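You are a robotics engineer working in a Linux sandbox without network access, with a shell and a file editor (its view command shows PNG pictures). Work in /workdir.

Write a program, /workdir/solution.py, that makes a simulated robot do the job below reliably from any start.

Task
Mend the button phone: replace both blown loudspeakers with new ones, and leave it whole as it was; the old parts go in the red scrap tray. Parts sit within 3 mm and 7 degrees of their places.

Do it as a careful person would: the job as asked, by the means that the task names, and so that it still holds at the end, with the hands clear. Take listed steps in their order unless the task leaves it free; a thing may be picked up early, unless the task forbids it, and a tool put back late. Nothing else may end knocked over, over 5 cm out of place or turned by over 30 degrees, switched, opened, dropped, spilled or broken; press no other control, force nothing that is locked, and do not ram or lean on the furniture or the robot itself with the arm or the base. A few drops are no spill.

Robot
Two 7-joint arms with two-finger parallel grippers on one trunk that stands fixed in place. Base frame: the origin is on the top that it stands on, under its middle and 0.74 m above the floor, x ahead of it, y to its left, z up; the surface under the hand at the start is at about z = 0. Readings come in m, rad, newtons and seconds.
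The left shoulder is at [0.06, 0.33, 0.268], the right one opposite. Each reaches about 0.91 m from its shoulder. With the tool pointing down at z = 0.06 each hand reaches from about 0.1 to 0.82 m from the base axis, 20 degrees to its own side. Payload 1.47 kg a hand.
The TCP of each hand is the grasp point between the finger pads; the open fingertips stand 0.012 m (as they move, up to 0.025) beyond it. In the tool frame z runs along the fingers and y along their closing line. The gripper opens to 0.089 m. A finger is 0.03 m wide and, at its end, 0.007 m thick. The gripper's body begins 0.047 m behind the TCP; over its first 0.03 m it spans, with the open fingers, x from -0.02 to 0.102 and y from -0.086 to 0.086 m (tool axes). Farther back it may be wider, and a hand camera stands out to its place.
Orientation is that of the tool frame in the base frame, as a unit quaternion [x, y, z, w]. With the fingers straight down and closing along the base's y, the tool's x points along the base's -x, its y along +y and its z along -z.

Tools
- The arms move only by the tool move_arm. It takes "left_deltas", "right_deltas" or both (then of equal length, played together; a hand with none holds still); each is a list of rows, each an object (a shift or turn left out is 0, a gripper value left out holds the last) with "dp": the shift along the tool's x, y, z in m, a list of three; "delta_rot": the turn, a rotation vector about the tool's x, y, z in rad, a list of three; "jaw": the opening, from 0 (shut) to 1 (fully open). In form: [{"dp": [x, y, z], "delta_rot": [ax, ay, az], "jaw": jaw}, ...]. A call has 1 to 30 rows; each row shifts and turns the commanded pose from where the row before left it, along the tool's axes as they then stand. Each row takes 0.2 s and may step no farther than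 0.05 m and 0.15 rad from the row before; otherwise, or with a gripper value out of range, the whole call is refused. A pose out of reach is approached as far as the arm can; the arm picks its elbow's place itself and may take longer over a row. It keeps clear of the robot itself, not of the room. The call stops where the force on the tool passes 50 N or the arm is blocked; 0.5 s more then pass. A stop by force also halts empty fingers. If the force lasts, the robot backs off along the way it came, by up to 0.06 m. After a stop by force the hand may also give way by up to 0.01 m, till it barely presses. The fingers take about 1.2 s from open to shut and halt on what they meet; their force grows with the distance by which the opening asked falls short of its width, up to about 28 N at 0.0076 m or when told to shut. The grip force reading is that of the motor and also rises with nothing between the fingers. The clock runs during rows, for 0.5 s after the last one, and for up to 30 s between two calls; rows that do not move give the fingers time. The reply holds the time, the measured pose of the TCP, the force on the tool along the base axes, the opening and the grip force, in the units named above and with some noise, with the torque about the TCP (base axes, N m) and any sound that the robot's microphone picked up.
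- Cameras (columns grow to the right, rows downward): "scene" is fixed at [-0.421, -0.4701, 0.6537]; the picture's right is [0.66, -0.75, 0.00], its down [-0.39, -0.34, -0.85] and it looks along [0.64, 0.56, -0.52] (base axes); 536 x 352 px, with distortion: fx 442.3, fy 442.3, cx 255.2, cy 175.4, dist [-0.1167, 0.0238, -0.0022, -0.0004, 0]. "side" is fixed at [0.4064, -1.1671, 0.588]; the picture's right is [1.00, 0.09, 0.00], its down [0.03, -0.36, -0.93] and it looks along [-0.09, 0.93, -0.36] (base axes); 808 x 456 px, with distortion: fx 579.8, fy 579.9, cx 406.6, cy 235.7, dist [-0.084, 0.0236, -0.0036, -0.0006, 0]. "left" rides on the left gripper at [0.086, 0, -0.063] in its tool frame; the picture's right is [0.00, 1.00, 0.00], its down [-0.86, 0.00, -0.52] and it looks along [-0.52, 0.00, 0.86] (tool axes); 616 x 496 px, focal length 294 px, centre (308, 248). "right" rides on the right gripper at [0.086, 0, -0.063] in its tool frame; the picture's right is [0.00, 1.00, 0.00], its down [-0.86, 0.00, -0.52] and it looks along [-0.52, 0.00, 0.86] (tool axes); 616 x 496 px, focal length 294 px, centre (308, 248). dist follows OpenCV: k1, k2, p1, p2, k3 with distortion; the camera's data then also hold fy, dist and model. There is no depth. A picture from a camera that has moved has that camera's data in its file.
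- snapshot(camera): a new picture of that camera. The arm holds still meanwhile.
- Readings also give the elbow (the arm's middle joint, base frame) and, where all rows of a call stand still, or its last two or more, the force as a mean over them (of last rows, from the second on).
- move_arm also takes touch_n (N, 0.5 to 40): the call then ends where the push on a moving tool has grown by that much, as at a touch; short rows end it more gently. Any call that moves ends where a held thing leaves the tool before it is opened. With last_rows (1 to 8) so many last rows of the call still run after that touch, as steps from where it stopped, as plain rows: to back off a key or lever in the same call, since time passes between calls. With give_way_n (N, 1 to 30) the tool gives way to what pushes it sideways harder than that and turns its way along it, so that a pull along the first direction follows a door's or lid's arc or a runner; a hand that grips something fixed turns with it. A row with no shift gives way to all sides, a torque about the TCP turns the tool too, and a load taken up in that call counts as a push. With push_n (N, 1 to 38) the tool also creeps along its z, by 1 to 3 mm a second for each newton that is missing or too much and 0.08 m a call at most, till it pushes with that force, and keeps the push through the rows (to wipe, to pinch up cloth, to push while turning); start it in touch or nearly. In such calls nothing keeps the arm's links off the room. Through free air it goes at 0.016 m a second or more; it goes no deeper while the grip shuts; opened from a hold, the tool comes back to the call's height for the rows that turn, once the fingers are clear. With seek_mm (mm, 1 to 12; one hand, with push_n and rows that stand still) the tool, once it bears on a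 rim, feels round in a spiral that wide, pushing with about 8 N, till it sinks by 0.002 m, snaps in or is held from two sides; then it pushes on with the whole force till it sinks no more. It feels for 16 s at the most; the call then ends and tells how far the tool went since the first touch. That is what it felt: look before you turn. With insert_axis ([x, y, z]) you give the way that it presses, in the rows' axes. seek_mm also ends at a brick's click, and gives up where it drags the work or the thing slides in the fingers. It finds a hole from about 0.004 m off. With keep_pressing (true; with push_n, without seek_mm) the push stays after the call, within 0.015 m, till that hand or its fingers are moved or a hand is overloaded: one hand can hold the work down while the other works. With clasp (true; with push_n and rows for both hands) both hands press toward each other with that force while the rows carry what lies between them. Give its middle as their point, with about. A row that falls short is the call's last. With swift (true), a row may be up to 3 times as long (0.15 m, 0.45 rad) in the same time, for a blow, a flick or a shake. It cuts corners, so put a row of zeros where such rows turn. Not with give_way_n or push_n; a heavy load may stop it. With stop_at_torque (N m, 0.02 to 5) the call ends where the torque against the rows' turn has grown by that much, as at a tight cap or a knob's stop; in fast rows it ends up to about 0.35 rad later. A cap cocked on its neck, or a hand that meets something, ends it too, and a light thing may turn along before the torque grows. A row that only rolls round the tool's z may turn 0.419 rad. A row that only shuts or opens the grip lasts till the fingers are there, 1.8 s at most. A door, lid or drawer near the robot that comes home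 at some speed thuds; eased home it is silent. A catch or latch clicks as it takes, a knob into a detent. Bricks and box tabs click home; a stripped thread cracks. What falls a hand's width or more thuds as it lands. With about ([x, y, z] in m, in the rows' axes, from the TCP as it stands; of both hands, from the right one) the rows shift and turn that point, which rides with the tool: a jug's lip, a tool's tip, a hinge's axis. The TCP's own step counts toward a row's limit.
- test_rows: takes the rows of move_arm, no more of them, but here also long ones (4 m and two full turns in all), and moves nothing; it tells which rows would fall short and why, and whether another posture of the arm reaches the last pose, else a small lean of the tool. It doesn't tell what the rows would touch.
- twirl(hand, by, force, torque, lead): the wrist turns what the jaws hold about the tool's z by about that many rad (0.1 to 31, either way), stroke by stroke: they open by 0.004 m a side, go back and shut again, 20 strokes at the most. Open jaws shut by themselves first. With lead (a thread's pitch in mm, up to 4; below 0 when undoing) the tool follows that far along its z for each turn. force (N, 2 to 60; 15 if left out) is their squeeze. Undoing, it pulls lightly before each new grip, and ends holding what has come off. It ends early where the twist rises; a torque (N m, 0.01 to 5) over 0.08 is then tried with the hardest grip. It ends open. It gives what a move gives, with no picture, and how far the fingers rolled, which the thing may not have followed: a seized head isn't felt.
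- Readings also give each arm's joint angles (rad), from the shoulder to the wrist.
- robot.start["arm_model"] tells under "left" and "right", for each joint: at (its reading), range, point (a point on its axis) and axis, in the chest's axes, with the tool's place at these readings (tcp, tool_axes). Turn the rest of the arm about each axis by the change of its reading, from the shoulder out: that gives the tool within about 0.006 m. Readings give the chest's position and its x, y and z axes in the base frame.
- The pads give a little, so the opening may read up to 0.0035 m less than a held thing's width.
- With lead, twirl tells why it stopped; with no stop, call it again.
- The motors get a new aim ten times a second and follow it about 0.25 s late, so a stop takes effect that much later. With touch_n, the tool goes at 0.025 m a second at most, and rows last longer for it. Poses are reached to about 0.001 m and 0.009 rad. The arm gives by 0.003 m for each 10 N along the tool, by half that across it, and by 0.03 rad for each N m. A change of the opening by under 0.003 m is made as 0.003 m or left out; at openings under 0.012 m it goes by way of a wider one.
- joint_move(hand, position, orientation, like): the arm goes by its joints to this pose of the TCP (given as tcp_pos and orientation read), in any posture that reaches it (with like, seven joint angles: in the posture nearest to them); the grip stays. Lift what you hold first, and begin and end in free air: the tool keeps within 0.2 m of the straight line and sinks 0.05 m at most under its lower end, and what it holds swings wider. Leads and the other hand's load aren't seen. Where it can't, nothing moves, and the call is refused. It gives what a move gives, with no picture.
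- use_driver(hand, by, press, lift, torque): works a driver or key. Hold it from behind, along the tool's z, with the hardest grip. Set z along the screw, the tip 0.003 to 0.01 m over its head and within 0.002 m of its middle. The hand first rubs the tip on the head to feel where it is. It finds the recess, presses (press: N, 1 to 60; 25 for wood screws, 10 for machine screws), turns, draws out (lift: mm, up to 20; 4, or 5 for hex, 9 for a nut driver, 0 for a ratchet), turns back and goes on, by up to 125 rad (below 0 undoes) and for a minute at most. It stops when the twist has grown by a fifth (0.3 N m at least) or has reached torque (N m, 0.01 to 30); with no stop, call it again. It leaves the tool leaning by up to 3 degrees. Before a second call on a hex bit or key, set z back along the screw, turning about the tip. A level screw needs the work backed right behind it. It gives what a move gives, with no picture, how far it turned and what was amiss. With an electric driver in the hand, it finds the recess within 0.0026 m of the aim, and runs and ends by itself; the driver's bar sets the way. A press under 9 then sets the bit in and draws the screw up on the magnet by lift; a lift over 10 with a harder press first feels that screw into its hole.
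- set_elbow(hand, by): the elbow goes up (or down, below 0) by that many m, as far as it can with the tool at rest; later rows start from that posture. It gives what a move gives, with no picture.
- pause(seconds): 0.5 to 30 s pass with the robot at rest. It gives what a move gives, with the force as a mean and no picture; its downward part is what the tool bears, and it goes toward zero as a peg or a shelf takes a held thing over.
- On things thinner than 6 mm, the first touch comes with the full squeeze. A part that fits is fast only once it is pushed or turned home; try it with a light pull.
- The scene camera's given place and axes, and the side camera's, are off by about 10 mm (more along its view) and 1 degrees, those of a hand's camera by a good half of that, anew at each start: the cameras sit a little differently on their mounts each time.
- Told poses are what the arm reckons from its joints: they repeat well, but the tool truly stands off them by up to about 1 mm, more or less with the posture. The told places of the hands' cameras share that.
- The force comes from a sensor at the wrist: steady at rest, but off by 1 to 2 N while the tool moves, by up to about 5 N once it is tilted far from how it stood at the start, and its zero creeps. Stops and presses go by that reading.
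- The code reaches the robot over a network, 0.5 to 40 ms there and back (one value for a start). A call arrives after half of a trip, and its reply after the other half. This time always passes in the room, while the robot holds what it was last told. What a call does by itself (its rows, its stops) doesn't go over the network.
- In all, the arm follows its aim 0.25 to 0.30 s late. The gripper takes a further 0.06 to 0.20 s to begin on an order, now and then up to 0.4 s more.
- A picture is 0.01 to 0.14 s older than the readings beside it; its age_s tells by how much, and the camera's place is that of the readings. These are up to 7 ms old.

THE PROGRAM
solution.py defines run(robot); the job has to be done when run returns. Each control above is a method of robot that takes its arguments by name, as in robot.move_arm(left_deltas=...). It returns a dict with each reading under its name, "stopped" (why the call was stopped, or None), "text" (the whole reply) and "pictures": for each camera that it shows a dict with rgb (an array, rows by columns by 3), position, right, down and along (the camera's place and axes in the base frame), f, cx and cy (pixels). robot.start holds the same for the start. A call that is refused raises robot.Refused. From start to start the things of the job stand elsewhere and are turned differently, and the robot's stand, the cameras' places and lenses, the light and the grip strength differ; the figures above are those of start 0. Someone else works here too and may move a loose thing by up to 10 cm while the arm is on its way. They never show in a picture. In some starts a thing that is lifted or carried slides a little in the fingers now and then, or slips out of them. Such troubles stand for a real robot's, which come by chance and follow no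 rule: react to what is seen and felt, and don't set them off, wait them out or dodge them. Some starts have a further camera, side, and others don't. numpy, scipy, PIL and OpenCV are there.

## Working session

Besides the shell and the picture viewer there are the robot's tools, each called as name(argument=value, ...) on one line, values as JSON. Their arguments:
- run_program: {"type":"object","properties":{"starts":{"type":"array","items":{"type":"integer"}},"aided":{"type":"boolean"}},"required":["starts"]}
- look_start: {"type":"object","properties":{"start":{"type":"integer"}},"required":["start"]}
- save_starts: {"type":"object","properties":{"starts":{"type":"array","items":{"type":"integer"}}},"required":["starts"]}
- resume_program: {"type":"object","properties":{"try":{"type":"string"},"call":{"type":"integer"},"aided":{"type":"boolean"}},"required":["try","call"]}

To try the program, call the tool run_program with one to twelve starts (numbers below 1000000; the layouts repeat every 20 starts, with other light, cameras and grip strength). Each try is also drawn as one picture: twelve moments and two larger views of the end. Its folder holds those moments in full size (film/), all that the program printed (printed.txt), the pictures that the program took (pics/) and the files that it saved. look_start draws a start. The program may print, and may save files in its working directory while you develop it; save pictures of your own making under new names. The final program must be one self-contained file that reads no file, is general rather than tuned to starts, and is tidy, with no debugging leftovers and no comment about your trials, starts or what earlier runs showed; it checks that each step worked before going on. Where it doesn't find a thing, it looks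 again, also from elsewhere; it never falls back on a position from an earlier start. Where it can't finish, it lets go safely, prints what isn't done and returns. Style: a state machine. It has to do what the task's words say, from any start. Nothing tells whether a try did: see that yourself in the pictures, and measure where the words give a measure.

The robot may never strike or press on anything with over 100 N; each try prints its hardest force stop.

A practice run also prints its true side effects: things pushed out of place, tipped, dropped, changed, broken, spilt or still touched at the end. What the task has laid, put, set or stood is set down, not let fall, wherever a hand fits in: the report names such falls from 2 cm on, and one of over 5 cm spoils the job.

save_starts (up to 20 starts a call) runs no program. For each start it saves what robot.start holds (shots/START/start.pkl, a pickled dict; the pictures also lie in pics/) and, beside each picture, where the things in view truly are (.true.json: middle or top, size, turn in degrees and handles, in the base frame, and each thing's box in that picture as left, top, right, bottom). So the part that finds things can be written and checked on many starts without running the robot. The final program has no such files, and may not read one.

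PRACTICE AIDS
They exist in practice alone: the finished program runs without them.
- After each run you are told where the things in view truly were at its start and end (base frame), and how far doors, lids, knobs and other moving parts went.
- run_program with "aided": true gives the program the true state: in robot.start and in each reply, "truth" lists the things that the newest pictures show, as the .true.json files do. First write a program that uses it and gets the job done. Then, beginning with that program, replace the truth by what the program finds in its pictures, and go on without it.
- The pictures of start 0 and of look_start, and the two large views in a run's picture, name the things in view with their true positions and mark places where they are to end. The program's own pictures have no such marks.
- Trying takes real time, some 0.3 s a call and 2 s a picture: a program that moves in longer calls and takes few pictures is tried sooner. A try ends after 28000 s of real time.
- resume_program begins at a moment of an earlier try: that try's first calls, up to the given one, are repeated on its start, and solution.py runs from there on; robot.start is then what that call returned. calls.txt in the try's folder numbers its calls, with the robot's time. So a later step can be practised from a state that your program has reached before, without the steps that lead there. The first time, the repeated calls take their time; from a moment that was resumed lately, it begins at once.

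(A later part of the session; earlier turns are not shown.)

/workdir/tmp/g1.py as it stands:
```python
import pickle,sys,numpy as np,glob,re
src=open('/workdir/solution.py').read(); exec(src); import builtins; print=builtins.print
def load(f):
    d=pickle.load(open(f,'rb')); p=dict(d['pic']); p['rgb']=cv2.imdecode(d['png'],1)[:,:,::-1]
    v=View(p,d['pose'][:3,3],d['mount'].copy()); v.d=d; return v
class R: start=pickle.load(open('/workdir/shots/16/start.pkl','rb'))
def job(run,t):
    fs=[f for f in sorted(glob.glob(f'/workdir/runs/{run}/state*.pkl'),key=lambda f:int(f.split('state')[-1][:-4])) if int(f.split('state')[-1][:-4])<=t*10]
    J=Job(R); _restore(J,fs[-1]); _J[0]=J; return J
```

```bash
cd /workdir; ls; wc -l src/*.py; cat mk.sh; cat tmp/f2.py; cat tmp/h6.py
```

```text
crop.py
dev_hooks.py
dv.py
e1.py
e10.py
e11.py
e12.py
e13.py
e2.py
e3.py
e4.py
e5.py
e6.py
e7.py
e8.py
e9.py
ed.py
exp1.py
exp2.py
lib0.py
mk.sh
mont.py
old
pics
runs
shots
sl.sh
sl2.sh
sl3.sh
solution.py
src
start0
tmp
truth.py
  152 src/a_geom.py
  129 src/b_view.py
   88 src/c_fit.py
  302 src/d_models.py
  227 src/e_arm.py
   73 src/f_bench.py
  962 src/g_job.py
 1933 total
#!/bin/sh
cd /workdir
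python - "$@" <<'P'
import glob,sys
s='\n\n'.join(open(f).read().rstrip('\n')+'\n' for f in sorted(glob.glob('src/[a-z]_*.py')))
for extra in sys.argv[1:]: s+=open(extra).read()
open('solution.py','w').write(s); compile(s,'solution.py','exec'); print(len(s.split('\n')),'lines')
P

# experiment: let the layers fall beside the phone's axis
PATIENCE=4
_rng=np.random.default_rng()
DROPS={'back cover':1,'battery':0,'inner cover':1}
_la=Job.lay_aside
def _drop(self):
    name=self.part.name
    if DROPS.get(name) and not self.part.face_down:
        DROPS[name]-=1
        off=_rng.choice([-1,1])*_rng.uniform(0.024,0.046); al=_rng.uniform(-0.03,0.03); yaw=_rng.normal()*0.1
        place=self.part.home@flat(al,off,0,yaw)
        if not self.can_put(place): return _la(self)
        print('DROP',name,round(al,3),round(off,3),round(yaw,2))
        self.carry(place); self.arm.set_opening(self.part.model.width+0.014); self.robot.pause(seconds=1)
        self.part.troubles=0
        self.check_grip()
    return _la(self)
Job.lay_aside=_drop
_gm=Job.goal_is_met
Job.goal_is_met=lambda self: _gm(self) and self.step.goal!=ASIDE
_ns2=Job.next_step
def _stop(self):
    name=self.part.name; r=_ns2(self)
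    return None if name=='inner cover' else r
Job.next_step=_stop
exec(open('/workdir/tmp/g1.py').read())
B,I=BACK_COVER_BACK,INNER_COVER_BACK
for r,M,ns in (('055_start9',I,(20,21,22,23)),('055_start3',B,(12,13,14,15,16)),('055_start4',I,(23,24,25,26)),('049_start4',B,range(12,16)),('055_start9',B,(12,13)),
   ('049_start0',B,range(12,22)),('049_start1',B,range(12,22)),('049_start3',B,range(12,22)),('049_start16',B,range(12,22)),('050_start4',B,range(12,22)),('050_start9',B,range(12,22)),('055_start0',I,range(20,26)),('055_start7',I,range(19,21))):
  out=[]
  for n in ns:
    v=load(f'/workdir/runs/{r}/v{n:03d}.pkl'); near=v.d['ppose']
    b=[p for p in M.find(v,near,0.15,[M.height]) if not any(within(v.d['phone'],s,p[:3,3]) for s in JIG_PIECES)]
    out.append([_sh(p)[[0,1,5]].round().astype(int).tolist() for p in b])
  print(r,out)
```

```bash
cd /workdir; cat src/a_geom.py src/b_view.py src/c_fit.py
```

```text
"""Mend the button phone: open it, swap both loudspeakers, close it again.

The hand cameras find every thing by fitting a model of its top face.  A state
machine (class Job) takes one part after the other to its next place, and looks
and feels after each step whether that has worked.

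Lengths are in m, angles in rad, poses are 4 x 4 matrices in the base frame.
A part's frame lies in the middle of its top face, with z up and x toward the
end that is marked in red.
"""
from contextlib import suppress
from dataclasses import dataclass, field, replace
from functools import partial
from itertools import chain, islice, product

import cv2
import numpy as np
from scipy import ndimage, optimize
from scipy.spatial.transform import Rotation

UP = np.array([0.0, 0.0, 1.0])


class Trouble(Exception):
    """A step did not work as it should."""


class OutOfReach(Trouble):
    """The arm fell short of a pose without meeting anything."""


# ---------------------------------------------------------------- geometry

def frame(position=(0, 0, 0), turn=(0, 0, 0)):
    """The pose with this position and rotation vector."""
    pose = np.eye(4)
    pose[:3, :3] = Rotation.from_rotvec(turn).as_matrix()
    pose[:3, 3] = position
    return pose


UPSIDE_DOWN, HALF_TURN = frame(turn=(np.pi, 0, 0)), frame(turn=(0, 0, np.pi))


def flat(x, y, z, yaw):
    """The pose of a thing that lies level."""
    return frame((x, y, z), (0, 0, yaw))


def inverse(pose):
    back = np.eye(4)
    back[:3, :3] = pose[:3, :3].T
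    back[:3, 3] = -pose[:3, :3].T @ pose[:3, 3]
    return back


def apply(pose, points):
    return np.asarray(points) @ pose[:3, :3].T + pose[:3, 3]


def shifted(pose, shift):
    """The pose moved along the base axes."""
    return frame(shift) @ pose


def at_height(pose, z):
    return shifted(pose, (0, 0, z - pose[2, 3]))


def levelled(pose):
    return flat(*pose[:3, 3], yaw_of(pose))


def turn_of(pose):
    return Rotation.from_matrix(pose[:3, :3]).as_rotvec()


def yaw_of(pose):
    return np.arctan2(pose[1, 0], pose[0, 0])


def tilt_of(part):
    """How far a part is from facing up."""
    return np.arccos(np.clip(part[2, 2], -1, 1))


def lean_of(tool):
    """How far the tool is from pointing down."""
    return np.pi - tilt_of(tool)


def gap(a, b):
    """Distance and angle between two poses."""
    return np.linalg.norm(a[:3, 3] - b[:3, 3]), np.linalg.norm(turn_of(inverse(a) @ b))


def apart(a, b):
    """Level distance between two poses."""
    return np.linalg.norm(a[:2, 3] - b[:2, 3])


def within(pose, size, points, margin=0.0):
    """Whether the points lie over or under a rectangle of this size about the pose."""
    local = apply(inverse(levelled(pose)), points)[..., :2]
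    return (abs(local) < np.array(size[:2]) / 2 + margin).all(axis=-1)


def distinct(poses, distance):
    """Yields the poses, but not those that lie close to an earlier one."""
    kept = []
    for pose in poses:
        if all(apart(pose, other) > distance for other in kept):
            kept.append(pose)
            yield pose


def circle(radius, z=0.0):
    """Points a millimetre apart on a level circle about the origin; the last is the first."""
    angle = np.linspace(0, 2 * np.pi, int(2 * np.pi * radius / 0.001))
    return np.column_stack([radius * np.cos(angle), radius * np.sin(angle), z + 0 * angle])


def rectangle(x_range, y_range, step):
    """Points that fill a level rectangle about the origin."""
    xs, ys = (np.linspace(low, high, int((high - low) / step) + 2)
              for low, high in (x_range, y_range))
    return np.array([(x, y, 0) for x in xs for y in ys])


def first(items):
    return next(iter(items), None)


def toward(bearing):
    return np.array([np.cos(bearing), np.sin(bearing), 0])


def wrap(angle):
    return (angle + np.pi) % (2 * np.pi) - np.pi


def hand_pose(position, heading, lean=(0, 0, 0)):
    """The tool pointing down, its camera standing out toward heading."""
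    return flat(*position, heading) @ UPSIDE_DOWN @ frame(turn=lean)


def heading_and_lean(pose):
    """The inverse of hand_pose."""
    axis = np.cross(-UP, pose[:3, 2])
    swing = axis / max(np.linalg.norm(axis), 1e-12) * lean_of(pose)
    upright = frame(turn=-swing) @ pose
    return yaw_of(upright), upright[:3, :3].T @ swing
# ---------------------------------------------------------------- pictures

CAMERA_PITCH = 0.5439
CAMERA_MOUNT = frame((0.086, 0, -0.063), (0, -CAMERA_PITCH, 0)) @ frame(turn=(0, 0, np.pi / 2))


def is_mat(r, g, b):
    return (b > 1.2 * r) & (b > g) & (b > 50)


def is_wood(r, g, b):
    return (r > 1.5 * b) & (r > 1.1 * g) & (r < 1.6 * g) & (r > 60)


def is_bench(r, g, b):
    return is_mat(r, g, b) | is_wood(r, g, b)


def is_edge(r, g, b):
    return ndimage.morphological_gradient(np.log([r, g, b]), (1, 3, 3)).max(axis=0) > 0.16


def is_bare(r, g, b):
    return ndimage.binary_erosion(is_bench(r, g, b) & ~is_edge(r, g, b))


def bare_patches(r, g, b):
    """Numbers the bare areas; the spares board gets a number of its own."""
    return ndimage.label(is_bare(r, g, b))[0]


def is_seam(r, g, b):
    """An edge with the bench's colours on both sides, as the spares board has it."""
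    things = ndimage.binary_opening(~is_bench(r, g, b), np.ones((5, 5)))
    return is_edge(r, g, b) & ~ndimage.binary_dilation(things, iterations=6)


def is_pale(r, g, b):
    return ~is_bench(r, g, b) & (np.minimum(r, b) > 0.65 * np.maximum(r, g)) & (g > 80)


def is_metal(r, g, b):
    return (b < 1.15 * r) & (b > 0.65 * np.maximum(r, g)) & (g > 60)


def is_red(r, g, b):
    return (r > 1.9 * g) & (g < 1.6 * b) & (r > 35)


def is_green(r, g, b):
    return (g > r) & (g > 1.25 * b)


def is_brown(r, g, b):
    """Brown, and darker than the wood around it."""
    brown = (r > 1.15 * g) & (g > 1.1 * b) & (r < 2.2 * g)
    return brown & (g < 80) & (g < 0.7 * ndimage.grey_closing(np.where(brown, g, 255), (21, 21)))


def channels(photo):
    return ndimage.gaussian_filter(photo, (0.8, 0.8, 0)).transpose(2, 0, 1) + 1


class View:
    """A picture of a hand camera, with the pose of the tool that carries it."""

    def __init__(self, picture, tcp, mount):
        self.rgb = np.asarray(picture["rgb"], np.float32)
        self.optics = np.array([[picture["f"], 0, picture["cx"] - 0.5],
                                [0, picture["f"], picture["cy"] - 0.5], [0, 0, 1]])
        axes = np.column_stack([picture[name] for name in ("right", "down", "along")])
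        self.tool = frame(tcp, Rotation.from_matrix(axes @ CAMERA_MOUNT[:3, :3].T).as_rotvec())
        self.mount, self.masks = mount, {}

    @property
    def camera(self):
        return self.tool @ self.mount

    def project(self, points):
        rays = apply(inverse(self.camera), points) @ self.optics.T
        return rays[..., :2] / np.maximum(rays[..., 2:], 1e-3)

    def colours(self, pixels):
        """The colours at a two-dimensional array of pixels; black beyond the picture."""
        return cv2.remap(self.rgb, pixels.astype(np.float32), None, cv2.INTER_LINEAR)

    def shades(self, points):
        """The colours at a two-dimensional array of points in space, on a logarithmic scale."""
        return np.log(self.colours(self.project(points)) + 10)

    def rectified(self, centre, axes, half):
        """A plane as a picture, half steps to either side of its centre along its two axes."""
        back = inverse(self.camera)
        plane = np.column_stack([back[:3, :3] @ axes.T, apply(back, centre - half @ axes)])
        return cv2.warpPerspective(self.rgb, self.optics @ plane, tuple(2 * half + 1),
                                   flags=cv2.INTER_LINEAR | cv2.WARP_INVERSE_MAP)

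    def brightness(self, pose, radius):
        """The middling brightness along a circle about the pose."""
        points = apply(pose, circle(radius))
        return np.median(self.colours(self.project(points[None])).max(axis=2))

    def sight(self, point):
        """The direction from a point to the camera."""
        way = self.camera[:3, 3] - point
        return way / np.linalg.norm(way)

    def by_the_fingers(self, point):
        """Whether a point lies in those corners of the picture that the open fingers fill."""
        right, down, along = apply(inverse(self.camera), point)
        return down > 0.12 * along and abs(right) > 0.17 * along

    def along_sight(self, pose, z):
        """The pose moved along the line of sight to this height."""
        sight = self.sight(pose[:3, 3])
        return shifted(pose, sight * (z - pose[2, 3]) / sight[2])

    def settled(self, pose, heights):
        """Distance is what a picture tells worst: puts a level pose at a known height near it."""
        z = min(heights, key=lambda z: abs(z - pose[2, 3]))
        close = abs(z - pose[2, 3]) < 0.004 and tilt_of(pose) < 0.1
        return self.along_sight(pose, z) if close else pose

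    def shows(self, test, points):
        """Whether these points in space pass a test of the colours; False beyond the picture."""
        pixels = np.moveaxis(self.project(points)[..., ::-1], -1, 0)
        if test not in self.masks:
            self.masks[test] = test(*channels(self.rgb))
        return ndimage.map_coordinates(self.masks[test], pixels, order=0)
# ---------------------------------------------------------------- fitting edges

PIXEL_NOISE = 0.4
# How far a pose may be off its guess: along, then about its own axes.
LEVEL = (0.01, 0.01, 0.0003, 0.001, 0.001, 0.2)
LOOSE = (0.01, 0.01, 0.01, 0.3, 0.3, 0.2)
GRIPPED = (0.004, 0.001, 0.002, 0.005, 0.1, 0.01)
MOUNT_PLAY = (0.006, 0.006, 0.006, 0.01, 0.01, 0.01)


def match_edges(model, pose, view, reach):
    """Seeks each edge point of the model within reach pixels across its edge.

    Returns the pixels found, the edge's normals, and which points were found.
    """
    pixels = view.project(apply(pose, model.points))
    along = view.project(apply(pose, model.ends)) - view.project(apply(pose, model.starts))
    normals = np.column_stack([-along[:, 1], along[:, 0]])
    normals /= np.maximum(np.linalg.norm(normals, axis=1, keepdims=True), 1e-9)
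    offsets = np.arange(-reach - 2, reach + 2.1, 0.5)
    profile = view.colours(pixels[:, None] + offsets[:, None] * normals[:, None])
    step, level, offsets = profile[:, 4:] - profile[:, :-4], profile[:, 2:-2], offsets[2:-2]
    wanted, middle = model.outside - model.inside, (model.outside + model.inside) / 2
    contrast = np.linalg.norm(wanted, axis=1, keepdims=True)
    rise = np.einsum("pkc,pc->pk", step, wanted / contrast)
    gain = np.linalg.norm(level, axis=2) / np.linalg.norm(middle, axis=1, keepdims=True)
    likely = ((rise > 0.75 * np.linalg.norm(step, axis=2)) & (rise > 0.2 * gain * contrast)
              & (gain > 0.12) & (rise == ndimage.maximum_filter1d(rise, 5, axis=1)))
    likely[:, :2] = likely[:, -2:] = False
    merit = np.where(likely, rise * np.exp(-0.5 * (offsets / reach) ** 2), 0)
    rows, peak = np.arange(len(pixels)), np.clip(merit.argmax(axis=1), 2, len(offsets) - 3)
    before, top, after = (rise[rows, peak + k] for k in (-2, 0, 2))
    fine = 0.5 * (after - before) / np.maximum(2 * top - before - after, 1e-6)
    found = pixels + (offsets[peak] + np.clip(fine, -0.5, 0.5))[:, None] * normals
    return found, normals, merit.max(axis=1) > 0


def edge_errors(model, pose, view, match):
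    found, normals, valid = match
    pixels = view.project(apply(pose, model.points[valid]))
    errors = ((pixels - found[valid]) * normals[valid]).sum(axis=1)
    if model.round:     # blur widens all light patches, which would falsify so small a size
        lighter = np.sign((model.outside - model.inside)[valid].sum(axis=1))
        errors -= lighter * (np.tanh(errors) @ lighter) / (len(errors) + 5)
    return errors


def agreement(model, pose, view):
    """The share of the model's edges that the view shows where this pose has them."""
    errors = edge_errors(model, pose, view, match_edges(model, pose, view, 2))
    return (abs(errors) < 0.9).sum() / len(model.points)


def best_change(errors, play, scale):
    """The small poses, within their play, that make the pixel errors least, outliers aside."""
    def changes(scaled):
        return [frame(six[:3], six[3:]) for six in (scaled * play).reshape(-1, 6)]

    def residuals(scaled):
        error = np.concatenate(errors(*changes(scaled)))
        softened = np.sign(error) * scale * np.sqrt(np.log1p((error / scale) ** 2))
        return np.concatenate([softened / PIXEL_NOISE, scaled])

    return changes(optimize.least_squares(residuals, np.zeros(len(play)), method="lm").x)


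def fit(model, guess, view, play, reaches):
    """The pose near the guess at which the model's edges fit the view best."""
    pose = guess
    for reach in reaches:
        match = match_edges(model, pose, view, reach)
        pose = guess @ best_change(lambda change: [edge_errors(model, guess @ change, view, match)],
                                   play, reach / 3)[0]
    return pose


def fit_mount(model, guess, views, poses):
    """Corrects the views' shared mount so that they all show the model at one pose; returns it."""
    pairs = [(view, match_edges(model, pose, view, 2)) for view, pose in zip(views, poses)]
    mount = views[0].mount

    def errors(change, mount_change):
        mount[:] = CAMERA_MOUNT @ mount_change
        return [edge_errors(model, guess @ change, *pair) for pair in pairs]

    change, mount_change = best_change(errors, LEVEL + MOUNT_PLAY, 10)
    mount[:] = CAMERA_MOUNT @ mount_change
    return guess @ change
```

```bash
cd /workdir; cat src/d_models.py
```

```text
# ---------------------------------------------------------------- what the things look like

GREEN, GREY, RED, BLACK = (82, 105, 55), (160, 155, 148), (190, 55, 45), (50, 48, 44)
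CREAM, PRINT, DIM = (215, 200, 175), (175, 162, 140), (90, 100, 105)


@dataclass
class Mark:
    """A patch of one colour; with a ground colour, its outline is an edge to be fitted."""
    outline: np.ndarray     # closed and anticlockwise
    colour: tuple
    ground: tuple = None


def disc(x, radius, colour, ground=None, z=0.0):
    return Mark(circle(radius, z) + (x, 0, 0), colour, ground)


def box(x, y, length, width, colour, ground=None, z=0.0):
    corners = [np.array([x + i * length / 2, y + j * width / 2, z])
               for i, j in ((1, 1), (-1, 1), (-1, -1), (1, -1), (1, 1))]
    sides = [np.linspace(a, b, int(np.linalg.norm(b - a) / 0.001), endpoint=False)
             for a, b in zip(corners, corners[1:])]
    return Mark(np.vstack(sides + corners[:1]), colour, ground)


def yaws(step, end=360):
    return [flat(0, 0, 0, yaw) for yaw in np.radians(np.arange(0, end, step))]


class Model:
    """A kind of thing, and how to find it in a view."""
    least_likeness = 0.4

    def __init__(self, size, grain, attitudes):
        self.length, self.width, self.height = self.size = size
        self.round = self.length == self.width
        self.end = self.length / 2 - 0.0175     # the farthest that the fingers hold it off its middle
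        self.grain, self.attitudes = grain, attitudes

    def middle(self, pose):
        return apply(pose, (0, 0, -self.height / 2))

    def foot_and_brink(self, pose):
        """The heights of its lowest and its highest edge."""
        along, across, through = pose[2, :3] * self.size
        return self.middle(pose)[2] + np.array([-0.5, 0.5]) * (np.hypot(along, across) + abs(through))

    def on_edge(self, spot, side):
        """The pose in which it stands on a long edge at a level spot, facing to this side."""
        return (spot @ frame((0, side * self.height / 2, self.width / 2))
                @ frame(turn=(-side * np.pi / 2, 0, 0)))

    def top_view(self, view, centre, axes, half):
        return view.rectified(centre, axes, half)

    def search(self, view, centre, span, attitudes):
        """Rough poses within span of centre, the most alike first."""
        margin = (np.array([self.length, self.width]) / 2 / self.grain).astype(int) + 8
        sight, found = UP if self.round else view.sight(centre), []
        for attitude in (attitude for attitude in attitudes if attitude[:3, 2] @ sight > 0.3):
            axes = (attitude[:3, :2].T - np.outer(attitude[2, :2], sight / sight[2])) * self.grain
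            half = margin + int(span / np.linalg.norm(axes, axis=1).min())
            likeness = self.likeness(self.top_view(view, centre, axes, half))
            peaks = likeness >= np.maximum(cv2.dilate(likeness, np.ones((9, 9))),
                                           self.least_likeness)
            for cell in np.argwhere(peaks):
                shift = (cell - np.array(likeness.shape) // 2)[::-1] @ axes
                if np.linalg.norm(shift) <= span:
                    found.append((likeness[tuple(cell)], shifted(attitude, centre + shift)))
        return found

    def find(self, view, near, span, heights=None, attitudes=None):
        """The poses at which the view shows such a thing within span of near, the surest first."""
        found = [pair for z in heights or [near[2, 3]]
                 for pair in self.search(view, np.append(near[:2, 3], z), span,
                                         attitudes or self.attitudes)]
        rough = distinct([pose for _, pose in sorted(found, key=lambda pair: -pair[0])], 0.008)
        return list(distinct(self.confirm(view, list(islice(rough, 25))), self.width / 2))


class Marked(Model):
    """A thing that is known by the marks on its top, given in the order of painting."""

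    def __init__(self, size, grain, attitudes, sureness, marks):
        super().__init__(size, grain, attitudes)
        self.sureness = sureness
        edged = [mark for mark in marks if mark.ground]
        self.starts = np.vstack([mark.outline[:-1] for mark in edged])
        self.ends = np.vstack([mark.outline[1:] for mark in edged])
        self.points = (self.starts + self.ends) / 2
        counts = [len(mark.outline) - 1 for mark in edged]
        self.inside = np.repeat([mark.colour for mark in edged], counts, axis=0)
        self.outside = np.repeat([mark.ground for mark in edged], counts, axis=0)

        half = (marks[0].outline[:, :2].max(axis=0) / grain).astype(int)
        canvas = np.full((*(8 * half[::-1] + 4), 3), marks[0].colour, np.float32)
        for mark in marks:
            corners = 4 * (mark.outline[:, :2] / grain + half) + 1.5
            cv2.fillPoly(canvas, [np.round(16 * corners).astype(np.int32)], mark.colour, shift=4)
        canvas = cv2.resize(canvas, tuple(2 * half + 1), interpolation=cv2.INTER_AREA)
        self.pattern = cv2.GaussianBlur(canvas, (0, 0), 0.8)

    def likeness(self, photo):
        return cv2.matchTemplate(cv2.GaussianBlur(photo, (0, 0), 0.6), self.pattern,
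                                 cv2.TM_CCOEFF_NORMED)

    def confirm(self, view, guesses, play=LOOSE, shown=1.0):
        """The fitted poses of those guesses that the view bears out, the surest first."""
        rated = sorted((self.rated_fit(view, guess, play) for guess in guesses),
                       key=lambda pair: -pair[0])
        return [pose for share, pose in rated if share >= shown * self.sureness]

    def rated_fit(self, view, guess, play):
        pose = fit(self, guess, view, play, (8, 4, 2, 2))
        return agreement(self, pose, view), pose

    def find_leaning(self, view, near):
        """The surest pose, if any, at which the thing stands on a long edge and leans."""
        found = []
        for roll in (-1.0, -0.6, 0.6, 1.0):
            top = self.width / 2 * np.sin(abs(roll)) + self.height * np.cos(roll)
            attitudes = [attitude @ frame(turn=(roll, 0, 0)) for attitude in self.attitudes]
            found += self.find(view, near, 0.09, [top], attitudes)
        return self.confirm(view, found, shown=0.9 / self.sureness)[:1]


class Labelled(Marked):
    """A thing whose outline fits either way up, so that its last mark, in red, has to show."""

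    def __init__(self, size, grain, attitudes, sureness, marks):
        super().__init__(size, grain, attitudes, sureness, marks)
        self.label = (marks[-1].outline + marks[-1].outline.mean(axis=0)) / 2

    def rated_fit(self, view, guess, play):
        share, pose = super().rated_fit(view, guess, play)
        return share * (view.shows(is_red, apply(pose, self.label)).mean() > 0.3), pose


class Ringed(Marked):
    """A small disc with a dark ring around a light middle."""

    def rated_fit(self, view, guess, play):
        pose = fit(self, guess, view, play, (3, 2, 2))
        sight = view.sight(pose[:3, 3])
        # A disc looks the same at two tilts; the smaller one is taken.
        twin = pose @ frame(turn=np.pi * sight @ pose[:3, :3]) @ HALF_TURN
        pose = fit(self, min(pose, twin, key=tilt_of), view, play, (2,))
        ring, middle = (view.brightness(pose, share * self.width) for share in (0.3, 0.07))
        plain_to_see = sight @ pose[:3, 2] > 0.3 and ring < 0.6 * middle
        return plain_to_see * agreement(self, pose, view), pose


class Plain(Model):
    """A thing that is known by its colour and size."""
    least_likeness = 0.45

    def __init__(self, size, grain, attitudes, has_colour):
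        super().__init__(size, grain, attitudes)
        self.has_colour = has_colour

    def likeness(self, photo):
        """How much more of the colour there is inside the outline than around it."""
        own = self.has_colour(*channels(photo)).astype(np.float32)
        seen = np.maximum(own, photo.max(axis=2) > 45)
        inner = (np.array([self.length, self.width]) / 2 / self.grain).astype(int) * 2 + 1
        own_in, seen_in, own_all, seen_all = (
            cv2.boxFilter(mask, -1, tuple(size), normalize=False)
            for size in (inner, inner + 10) for mask in (own, seen))
        inside = own_in / np.maximum(seen_in, 0.5 * inner.prod())
        return inside - (own_all - own_in + 1) / (seen_all - seen_in + 1)

    def confirm(self, view, guesses):
        return guesses


class PlainDisc(Plain):
    """A small plain disc, which is told from a shadow by its sharp outline."""

    def confirm(self, view, guesses):
        return [self.sharpened(view, pose) for pose in guesses
                if self.outlined(view, pose) and not view.by_the_fingers(pose[:3, 3])]

    def outlined(self, view, pose):
        rays = circle(self.width / 2)[:, None] * np.arange(0.3, 1.75, 0.05)[:, None]
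        shades = view.shades(apply(pose, rays))
        steps = np.linalg.norm(shades[:, 4:] - shades[:, :-4], axis=2).max(axis=1)
        return (steps > 0.4).mean() > 0.75

    def sharpened(self, view, pose):
        """The pose near this one at which the outline is sharpest."""
        shifts, waist = rectangle((-0.008, 0.008), (-0.008, 0.008), 0.001), circle(self.width / 2)
        inner, outer = (view.shades(self.middle(pose) + shifts[:, None] + share * waist)
                        for share in (0.85, 1.25))
        steps = np.minimum(np.linalg.norm(outer - inner, axis=2), 0.7)
        return shifted(pose, shifts[steps.mean(axis=1).argmax()])


class Underside(Plain):
    """A cover on its face.  Seen from above, and only so, it is wider than one on its edge."""
    least_likeness = 0.55

    def confirm(self, view, guesses):
        flanks = np.array([np.linspace((-0.4, y, 0), (0.4, y, 0)) for y in (-0.4, 0.4)]) * self.size
        return [pose for pose in guesses if abs(view.sight(pose[:3, 3]) @ pose[:3, 1]) < 0.25
                and view.shows(self.has_colour, apply(pose, flanks)).mean(axis=1).min() > 0.6]


class Walled(Plain):
    """A plain thing with high walls, which hide ground that is not under it."""

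    def top_view(self, view, centre, axes, half):
        top, foot = (view.rectified(centre - z * UP, axes, half) for z in (0, self.height))
        return np.where(self.has_colour(*channels(top))[..., None], foot, top)


class Shiny:
    """A metal can on its edge or its face.  It is pale where it does not mirror the bench."""
    GRAIN, LEVEL = 0.001, 0.015     # of the plane on which pale patches are compared

    def __init__(self, radius, height):
        self.radius, self.height = radius, height
        wall = np.vstack([circle(radius, -depth)[1:]
                          for depth in np.arange(self.GRAIN / 2, height, self.GRAIN)])
        back = np.vstack([circle(ring, -height)[1:]
                          for ring in np.arange(self.GRAIN / 2, radius, self.GRAIN)])
        self.points = np.vstack([wall, back])
        self.normals = np.vstack([wall * (1, 1, 0) / radius, 0 * back - UP])
        on_edge = frame((height / 2, 0, radius), (0, np.pi / 2, 0))
        self.attitudes = [UPSIDE_DOWN] + [yaw @ on_edge for yaw in yaws(10, 180)]

    def find(self, view, near, span):
        """The poses at which the view shows such a can on the bench within span of near."""
        centre, half = np.append(near[:2, 3], self.LEVEL), np.full(2, int(span / self.GRAIN))
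        photo = view.rectified(centre, np.eye(3)[:2] * self.GRAIN, half)
        patches = ndimage.label(is_metal(*channels(photo)))[0].T
        areas, found = np.bincount(patches.ravel()), []
        for label in np.flatnonzero((areas > 90) & (areas < 500)):
            patch = patches == label
            middle = np.argwhere(patch).mean(axis=0)
            spot = centre + np.append(middle - half, 0) * self.GRAIN
            overlap, pose = max((self.match(attitude, view, spot, patch, middle)
                                 for attitude in self.attitudes), key=lambda pair: pair[0])
            if overlap > 0.68 and amid_bench(view, pose):
                found += self.with_face(view, pose)
        return found

    def match(self, attitude, view, spot, patch, middle):
        """How well a can in this attitude explains a pale patch at a spot, and its pose then."""
        sight = view.sight(spot)
        points, normals = apply(attitude, self.points), self.normals @ attitude[:3, :3].T
        facing = normals @ sight
        pale = (facing > 0) & (2 * facing * normals[:, 2] > sight[2] - 0.1)
        areas, points = facing[pale] / sight[2], points[pale]
        seen_at = points + np.outer(self.LEVEL - points[:, 2], sight / sight[2])
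        seen_middle = np.average(seen_at, axis=0, weights=areas)
        cells = middle + (seen_at - seen_middle)[:, :2] / self.GRAIN
        common = areas @ ndimage.map_coordinates(patch, cells.T, order=0)
        return common / (areas.sum() + patch.sum() - common), shifted(attitude, spot - seen_middle)

    def with_face(self, view, pose):
        """The pose with the dark face where the view has it; none if that face is on top."""
        turned = pose @ frame((0, 0, -self.height)) @ UPSIDE_DOWN
        far, near = sorted((pose, turned), key=lambda end: end[:3, 2] @ view.sight(pose[:3, 3]))
        ring = view.brightness(near, 0.6 * self.radius)
        if pose[2, 2] < -0.5:
            return [pose] if ring > 0.75 * view.brightness(near, 0.002) else []
        return [near if ring < 0.4 * view.brightness(levelled(near), 0.03) else far]


def amid_bench(view, pose):
    """Whether the view shows bench around a loudspeaker."""
    return view.shows(is_bench, pose[:3, 3] + circle(0.024)).mean() > 0.5


SEAT = 0.049    # of a loudspeaker, from the middle of the phone
LEANING = [yaw @ frame(turn=(tilt, 0, 0)) for tilt in (0.65, 1.0) for yaw in yaws(30, 180)]

BACK_COVER = Marked((0.142, 0.058, 0.015), 0.002, yaws(6), 0.7, [
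    box(0, 0, 0.138, 0.054, GREEN),
    *(disc(x, 0.01385, BLACK, GREEN, z=0.00015) for x in (-SEAT, SEAT)),
    *(box(x, 0, 0.0029, 0.0399, BLACK, GREEN) for x in np.linspace(-0.027, 0.001, 5)),
    box(0.024, 0, 0.01435, 0.0264, RED, GREEN, z=0.0002),
    disc(0.024, 0.0037, BLACK, RED, z=0.0003)])
INNER_COVER = Marked((0.134, 0.051, 0.0135), 0.002, yaws(6), 0.7, [
    box(0, 0, 0.130, 0.048, GREY),
    *(disc(x, 0.0108, BLACK, GREY) for x in (-SEAT, SEAT)),
    *(box(SEAT, y, 0.0258, 0.0078, RED, GREY) for y in (-0.019, 0.019))])
BATTERY = Labelled((0.065, 0.043, 0.011), 0.002, yaws(10), 0.55, [
    box(0, 0, 0.07, 0.048, DIM),
    box(0, 0, 0.06405, 0.04277, CREAM, DIM),
    box(-0.005, 0.005, 0.042, 0.014, PRINT),
    box(0.02655, 0, 0.00855, 0.0405, RED, CREAM, z=0.00015)])
BATTERY_BACK = Marked(BATTERY.size, 0.002, yaws(10, 180), 0.9, [
    box(0, 0, 0.075, 0.053, DIM), box(0, 0, 0.06405, 0.04277, CREAM, DIM)])
BACK_COVER_BACK = Underside(BACK_COVER.size, 0.0015, yaws(4, 180), is_green)
INNER_COVER_BACK = Underside(INNER_COVER.size, 0.0015, yaws(4, 180), is_metal)
NEW_SPEAKER = Ringed((0.022, 0.022, 0.010), 0.0013, [np.eye(4), *LEANING], 0.92, [
    disc(0, 0.011, GREY), disc(0, 0.00934, BLACK, GREY), disc(0, 0.0039, GREY, BLACK)])
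TUMBLED_SPEAKER = Shiny(0.011, 0.010)
BLOWN_SPEAKER = PlainDisc((0.022, 0.022, 0.010), 0.0015, [np.eye(4)], is_brown)
TRAY = Walled((0.13, 0.10, 0.025), 0.003, yaws(7.5, 180), is_red)
```

```bash
cd /workdir; cat src/e_arm.py src/f_bench.py
```

```text
# ---------------------------------------------------------------- arms

SHOULDER = (0.06, 0.33)
FULL_OPENING = 0.089
WRIST_RANGE = np.radians(150)   # of its roll, to either side
HIGH = 0.36                     # height of the TCP at which the hand is above all things
CRAMPED = 0.22                  # closer than this to the shoulder, the elbow has to swing out


def fingertip(opening):
    """How far the fingertips stand beyond the TCP."""
    return np.interp(opening, [0, 0.022, 0.03, 0.04, 0.05, 0.06, 0.075, 0.089],
                     [0.0248, 0.0255, 0.0252, 0.0245, 0.0232, 0.0213, 0.0177, 0.0127])


def overlook(x, y, height):
    """The pose at which the camera, on the robot's side of the hand, looks straight down."""
    tool = hand_pose((0, 0, 0), np.pi, (0, CAMERA_PITCH, 0))
    return shifted(tool, (x, y, height) - (tool @ CAMERA_MOUNT)[:3, 3])


class Arm:
    """One arm with its gripper and camera, moved to absolute poses."""

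    def __init__(self, robot, side):
        self.robot, self.side = robot, side
        self.sign = 1 if side == "left" else -1
        self.shoulder = np.array([SHOULDER[0], self.sign * SHOULDER[1]])
        self.handy = hand_pose((0.3, self.sign * 0.08, HIGH), -self.sign * np.pi / 2)
        self.reading = robot.start
        self.mount, self.calibrated = CAMERA_MOUNT.copy(), False
        self.start_afresh()

    def start_afresh(self):
        """Takes the measured pose as the commanded one, from which the rows count."""
        self.aim = self.pose
        self.doubt = 1.0        # variance of the aim, relative to that of one reading
        self.heading = self.azimuth(self.aim) + self.sign * self.read("joint angles")[6]

    def read(self, name):
        return self.reading[f"{self.side}_{name}"]

    @property
    def pose(self):
        turn = Rotation.from_quat(self.read("orientation")).as_rotvec()
        return frame(self.read("tcp_pos"), turn)

    @property
    def opening(self):
        return self.read("grip_width")

    @property
    def elbow_out(self):
        """Whether the elbow stands well to the side of the line from the shoulder to the hand."""
        along = flat(*self.shoulder, 0, self.azimuth(self.aim))
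        return abs(apply(inverse(along), self.read("elbow"))[1]) > 0.08

    def stretch(self, pose):
        return np.linalg.norm(pose[:2, 3] - self.shoulder)

    def azimuth(self, pose):
        x, y = pose[:2, 3] - self.shoulder
        return np.arctan2(y, x)

    def twist(self, pose):
        """About how far the wrist has to roll from its middle for this pose."""
        return wrap(heading_and_lean(pose)[0] - self.azimuth(pose))

    def path(self, targets, step, turn_step=0.14):
        """Poses at short steps through the targets, and the wound-up heading at their end."""
        poses, last = [self.aim], self.aim
        heading = self.heading + wrap(heading_and_lean(last)[0] - self.heading)
        for target in targets:
            lean, new_lean = heading_and_lean(last)[1], heading_and_lean(target)[1]
            roll = wrap(heading_and_lean(target)[0] - heading)
            shift = target[:3, 3] - last[:3, 3]
            if abs(roll) > 0.3 or np.linalg.norm(shift[:2]) > 0.05:
                roll = self.azimuth(target) + self.twist(target) - heading
            angle = abs(roll) + np.linalg.norm(new_lean - lean)
            count = max(1, int(np.ceil(max(np.linalg.norm(shift) / step, angle / turn_step))))
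            for part in np.arange(1, count + 1) / count:
                poses.append(hand_pose(last[:3, 3] + part * shift, heading + part * roll,
                                       lean + part * (new_lean - lean)))
            last, heading = target, heading + roll
        return poses, heading

    @staticmethod
    def rows(poses):
        steps = [inverse(a) @ b for a, b in zip(poses, poses[1:])]
        return [{"dp": s[:3, 3].tolist(), "delta_rot": turn_of(s).tolist()} for s in steps]

    def reaches(self, *targets):
        """Whether the arm can go through these poses; nothing moves."""
        for step, turn_step in ((0.1, 0.4), (0.2, 0.8), (0.4, 1.5)):
            rows = self.rows(self.path(targets, step, turn_step)[0])
            if len(rows) <= 30:
                try:
                    reply = self.robot.test_rows(**{f"{self.side}_deltas": rows})
                except self.robot.Refused:
                    break
                return "fall short" not in reply["text"]
        return False

    def send(self, rows, **options):
        self.reading = self.robot.move_arm(**{f"{self.side}_deltas": rows}, **options)
        return self.reading["stopped"]

    def follow(self, targets, step, opening=None, rest=0, **options):
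        """Goes straight from target to target; returns why the move was cut short, or None."""
        poses, heading = self.path(targets, step)
        rows = self.rows(poses + poses[-1:] * rest)
        if opening is not None:
            rows[0]["jaw"] = opening / FULL_OPENING
        stopped = None
        while rows and not stopped:
            stopped, rows = self.send(rows[:30], **options), rows[30:]
        if not stopped:
            self.doubt += 0.05 + (gap(self.aim, targets[-1])[0] / 0.1) ** 2
            self.aim, self.heading = targets[-1], heading
        return stopped

    def move(self, *targets, step=0.04, opening=None, rest=0):
        """Goes through free air, and makes sure of the arrival."""
        stopped = self.follow(targets, step, opening, rest)
        if stopped:
            self.start_afresh()
            raise Trouble(stopped)
        self.check_arrival()
        self.doubt /= self.doubt + 1
        error = inverse(self.aim) @ self.pose
        self.aim = self.aim @ frame(self.doubt * error[:3, 3], self.doubt * turn_of(error))

    def check_arrival(self):
        distance, angle = gap(self.pose, self.aim)
        if distance > 0.004 or angle > 0.03:
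            self.start_afresh()
            raise OutOfReach(f"the {self.side} hand did not arrive")

    def shift_elbow(self, by):
        self.reading = self.robot.set_elbow(hand=self.side, by=by)
        self.doubt += 1

    def lower_elbow(self):
        """Lets the elbow swing out if the hand is to sink close to the shoulder."""
        if self.stretch(self.aim) < CRAMPED and not self.elbow_out:
            self.shift_elbow(-0.04)

    def raise_elbow(self):
        """Raises an elbow that has swung out, as far as there is room; returns whether it is up."""
        if self.elbow_out:
            self.shift_elbow(0.4)
        return not self.elbow_out

    def unbend(self):
        """Edges away from the shoulder till the elbow is up; only then can the reach be judged."""
        while not self.raise_elbow() and self.stretch(self.aim) < CRAMPED:
            self.move(shifted(self.aim, 0.03 * toward(self.azimuth(self.aim))))

    def travel(self, *targets, step=0.04, **options):
        """A longer move, during which the elbow is raised as soon as there is room for it."""
        poses = self.path(targets, step)[0][1:]
        while not self.raise_elbow() and len(poses) > 2:
            self.move(*poses[:2])
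            poses = poses[2:]
        self.move(*poses, **options)

    def rise(self, height):
        """Goes up to this height; where the arm gets stuck, it edges toward its handiest spot."""
        for _ in range(8):
            if self.aim[2, 3] > height - 0.005:
                return
            try:
                self.travel(at_height(self.aim, height))
            except OutOfReach:
                if self.aim[2, 3] < 0.07:
                    raise
                way = (self.handy - self.aim)[:3, 3] * (1, 1, 0) / apart(self.handy, self.aim)
                back_down = UP if self.aim[2, 3] > 0.15 else 0
                self.move(shifted(self.aim, 0.03 * (way - back_down)))
        raise OutOfReach(f"the {self.side} hand cannot rise")

    def feel(self, target, force=3.0, step=0.001):
        """Goes slowly and without turning toward the target; returns whether something was met."""
        way = target[:3, 3] - self.aim[:3, 3]
        if self.follow([shifted(self.aim, way)], step, touch_n=force):
            done = (self.pose - self.aim)[:3, 3] @ way / (way @ way)
            self.aim = shifted(self.aim, done * way)
            self.doubt += 1
            return True
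        self.check_arrival()
        return False

    def swing(self, target, shoulder=None):
        """Goes by the joints, high above the bench, into the posture with the elbow up.

        The first joint points at the target, unless another angle is given for it.
        """
        self.rise(HIGH)
        bearing = -self.sign * self.azimuth(target)
        shoulder = bearing if shoulder is None else shoulder
        posture = [shoulder, -0.3, bearing - shoulder, 2.1, 0, 1.3, self.sign * self.twist(target)]
        self.reading = self.robot.joint_move(
            hand=self.side, position=target[:3, 3].tolist(), like=posture,
            orientation=Rotation.from_matrix(target[:3, :3]).as_quat().tolist())
        self.start_afresh()
        if self.reading["stopped"]:
            raise Trouble(f"the {self.side} arm was stopped ({self.reading['stopped']})")

    def set_opening(self, opening):
        self.send([{"jaw": opening / FULL_OPENING}])

    def heard(self, sound):
        return any(line.startswith("heard") and sound in line
                   for line in self.reading["text"].splitlines())

    def look(self):
        picture = self.robot.snapshot(camera=self.side)["pictures"][self.side]
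        return View(picture, self.pose[:3, 3], self.mount)

    def looks_past_fingers(self):
        """Two views, of which one shows what the fingers hide in the other."""
        for opening in sorted((FULL_OPENING, 0.015), key=lambda width: abs(width - self.opening)):
            if abs(opening - self.opening) > 0.01:
                self.set_opening(opening)
            yield self.look()
# ---------------------------------------------------------------- the bench

COLUMNS = (((0, 0), 0.05), (SHOULDER, 0.07), ((SHOULDER[0], -SHOULDER[1]), 0.07))   # of the robot
JIG = (0.25, 0.09)
JIG_PIECES = ((0.2, 0.09), (0.25, 0.03))    # its body, and the tabs by which it is bolted down
TALL = 0.28     # nothing on the bench is taller than this
APRON = 0.21    # wood farther than this from the mat might be the floor, which looks alike
HEM = 0.016     # the mat is flush with the wood, so that its edge is no obstacle


def patch_sizes(cells):
    """For each of these cells, how many others hang together with it."""
    patches = ndimage.label(cells, np.ones((3, 3)))[0]
    return np.bincount(patches.ravel())[patches] * cells


# The gripper's body, its camera and the wrist, in the tool frame.
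HAND = np.vstack([rectangle((-0.03, 0.04), (-0.086, 0.086), 0.03) - 0.05 * UP,
                  rectangle((0.04, 0.11), (-0.05, 0.05), 0.03) - 0.05 * UP,
                  *(rectangle((-0.03, 0.04), (-0.05, 0.05), 0.04) - z * UP for z in (0.12, 0.2)),
                  *(rectangle((-0.08, 0.08), (-0.1, 0.1), 0.05) - z * UP for z in (0.3, 0.38))])


class Bench:
    """A map of where the bench is bare, and of how far the nearest tall thing is."""
    CELL, CORNER, SHAPE = 0.004, np.array([-0.1, -0.7]), (220, 350)

    def __init__(self, views, phone):
        spots = np.dstack(np.indices(self.SHAPE)) * self.CELL + self.CORNER
        self.points = np.dstack([spots, np.zeros(self.SHAPE)])
        bare, mat, wood, seam, pale = (
            np.any([view.shows(test, self.points) for view in views], axis=0)
            for test in (is_bare, is_mat, is_wood, is_seam, is_pale))
        jig = within(phone, JIG, self.points)
        off_mat = self.distance_to(self.hull(mat))
        bare &= (patch_sizes(seam) < 10) & ~(wood & (off_mat < 0)) & (off_mat < APRON)
        self.bare = (bare | (abs(off_mat) < HEM)) & ~jig
        tall = ndimage.binary_opening(pale & ~mat & ~wood & ~jig, np.ones((9, 9)))
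        tall = ndimage.binary_closing(tall, np.ones((15, 15)))
        for spot, radius in COLUMNS:
            tall |= np.linalg.norm(spots - spot, axis=2) < radius
        self.room = self.distance_to(tall)

    def hull(self, cells):
        """The convex hull of the largest patch of these cells."""
        sizes = patch_sizes(cells)
        corners = cv2.convexHull(np.argwhere(sizes == sizes.max())[:, ::-1].astype(np.int32))
        return cv2.fillConvexPoly(np.zeros(self.SHAPE, np.uint8), corners, 1) > 0

    def distance_to(self, cells):
        """How far each cell is from these; below 0 within their outline."""
        outside, inside = map(ndimage.distance_transform_edt, (~cells, cells))
        return self.CELL * (outside - inside)

    def room_at(self, points):
        cells = (points[:, :2] - self.CORNER) / self.CELL
        return ndimage.map_coordinates(self.room, cells.T, order=1, mode="nearest")

    def room_for_hand(self, pose):
        points = apply(pose, HAND)
        return self.room_at(points[points[:, 2] < TALL]).min(initial=1)

    def room_for_forearm(self, shoulder, wrist):
        points = np.linspace(shoulder, wrist[:2, 3], 20)
        return self.room_at(points[np.linalg.norm(points - shoulder, axis=1) > 0.2]).min(initial=1)

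    def places(self, model, handle, yaw, free):
        """The points at which a part, and the fingers beside its handle, find free cells."""
        middle = flat(*self.points[self.SHAPE[0] // 2, self.SHAPE[1] // 2], yaw)
        footprint = within(middle, model.size, self.points, 0.025 if model.round else 0.012)
        footprint |= within(middle @ frame((handle, 0, 0)), (0, model.width), self.points, 0.025)
        blocked = (~free).astype(np.float32)
        return self.points[cv2.filter2D(blocked, -1, footprint.astype(np.float32)) < 0.5]
```

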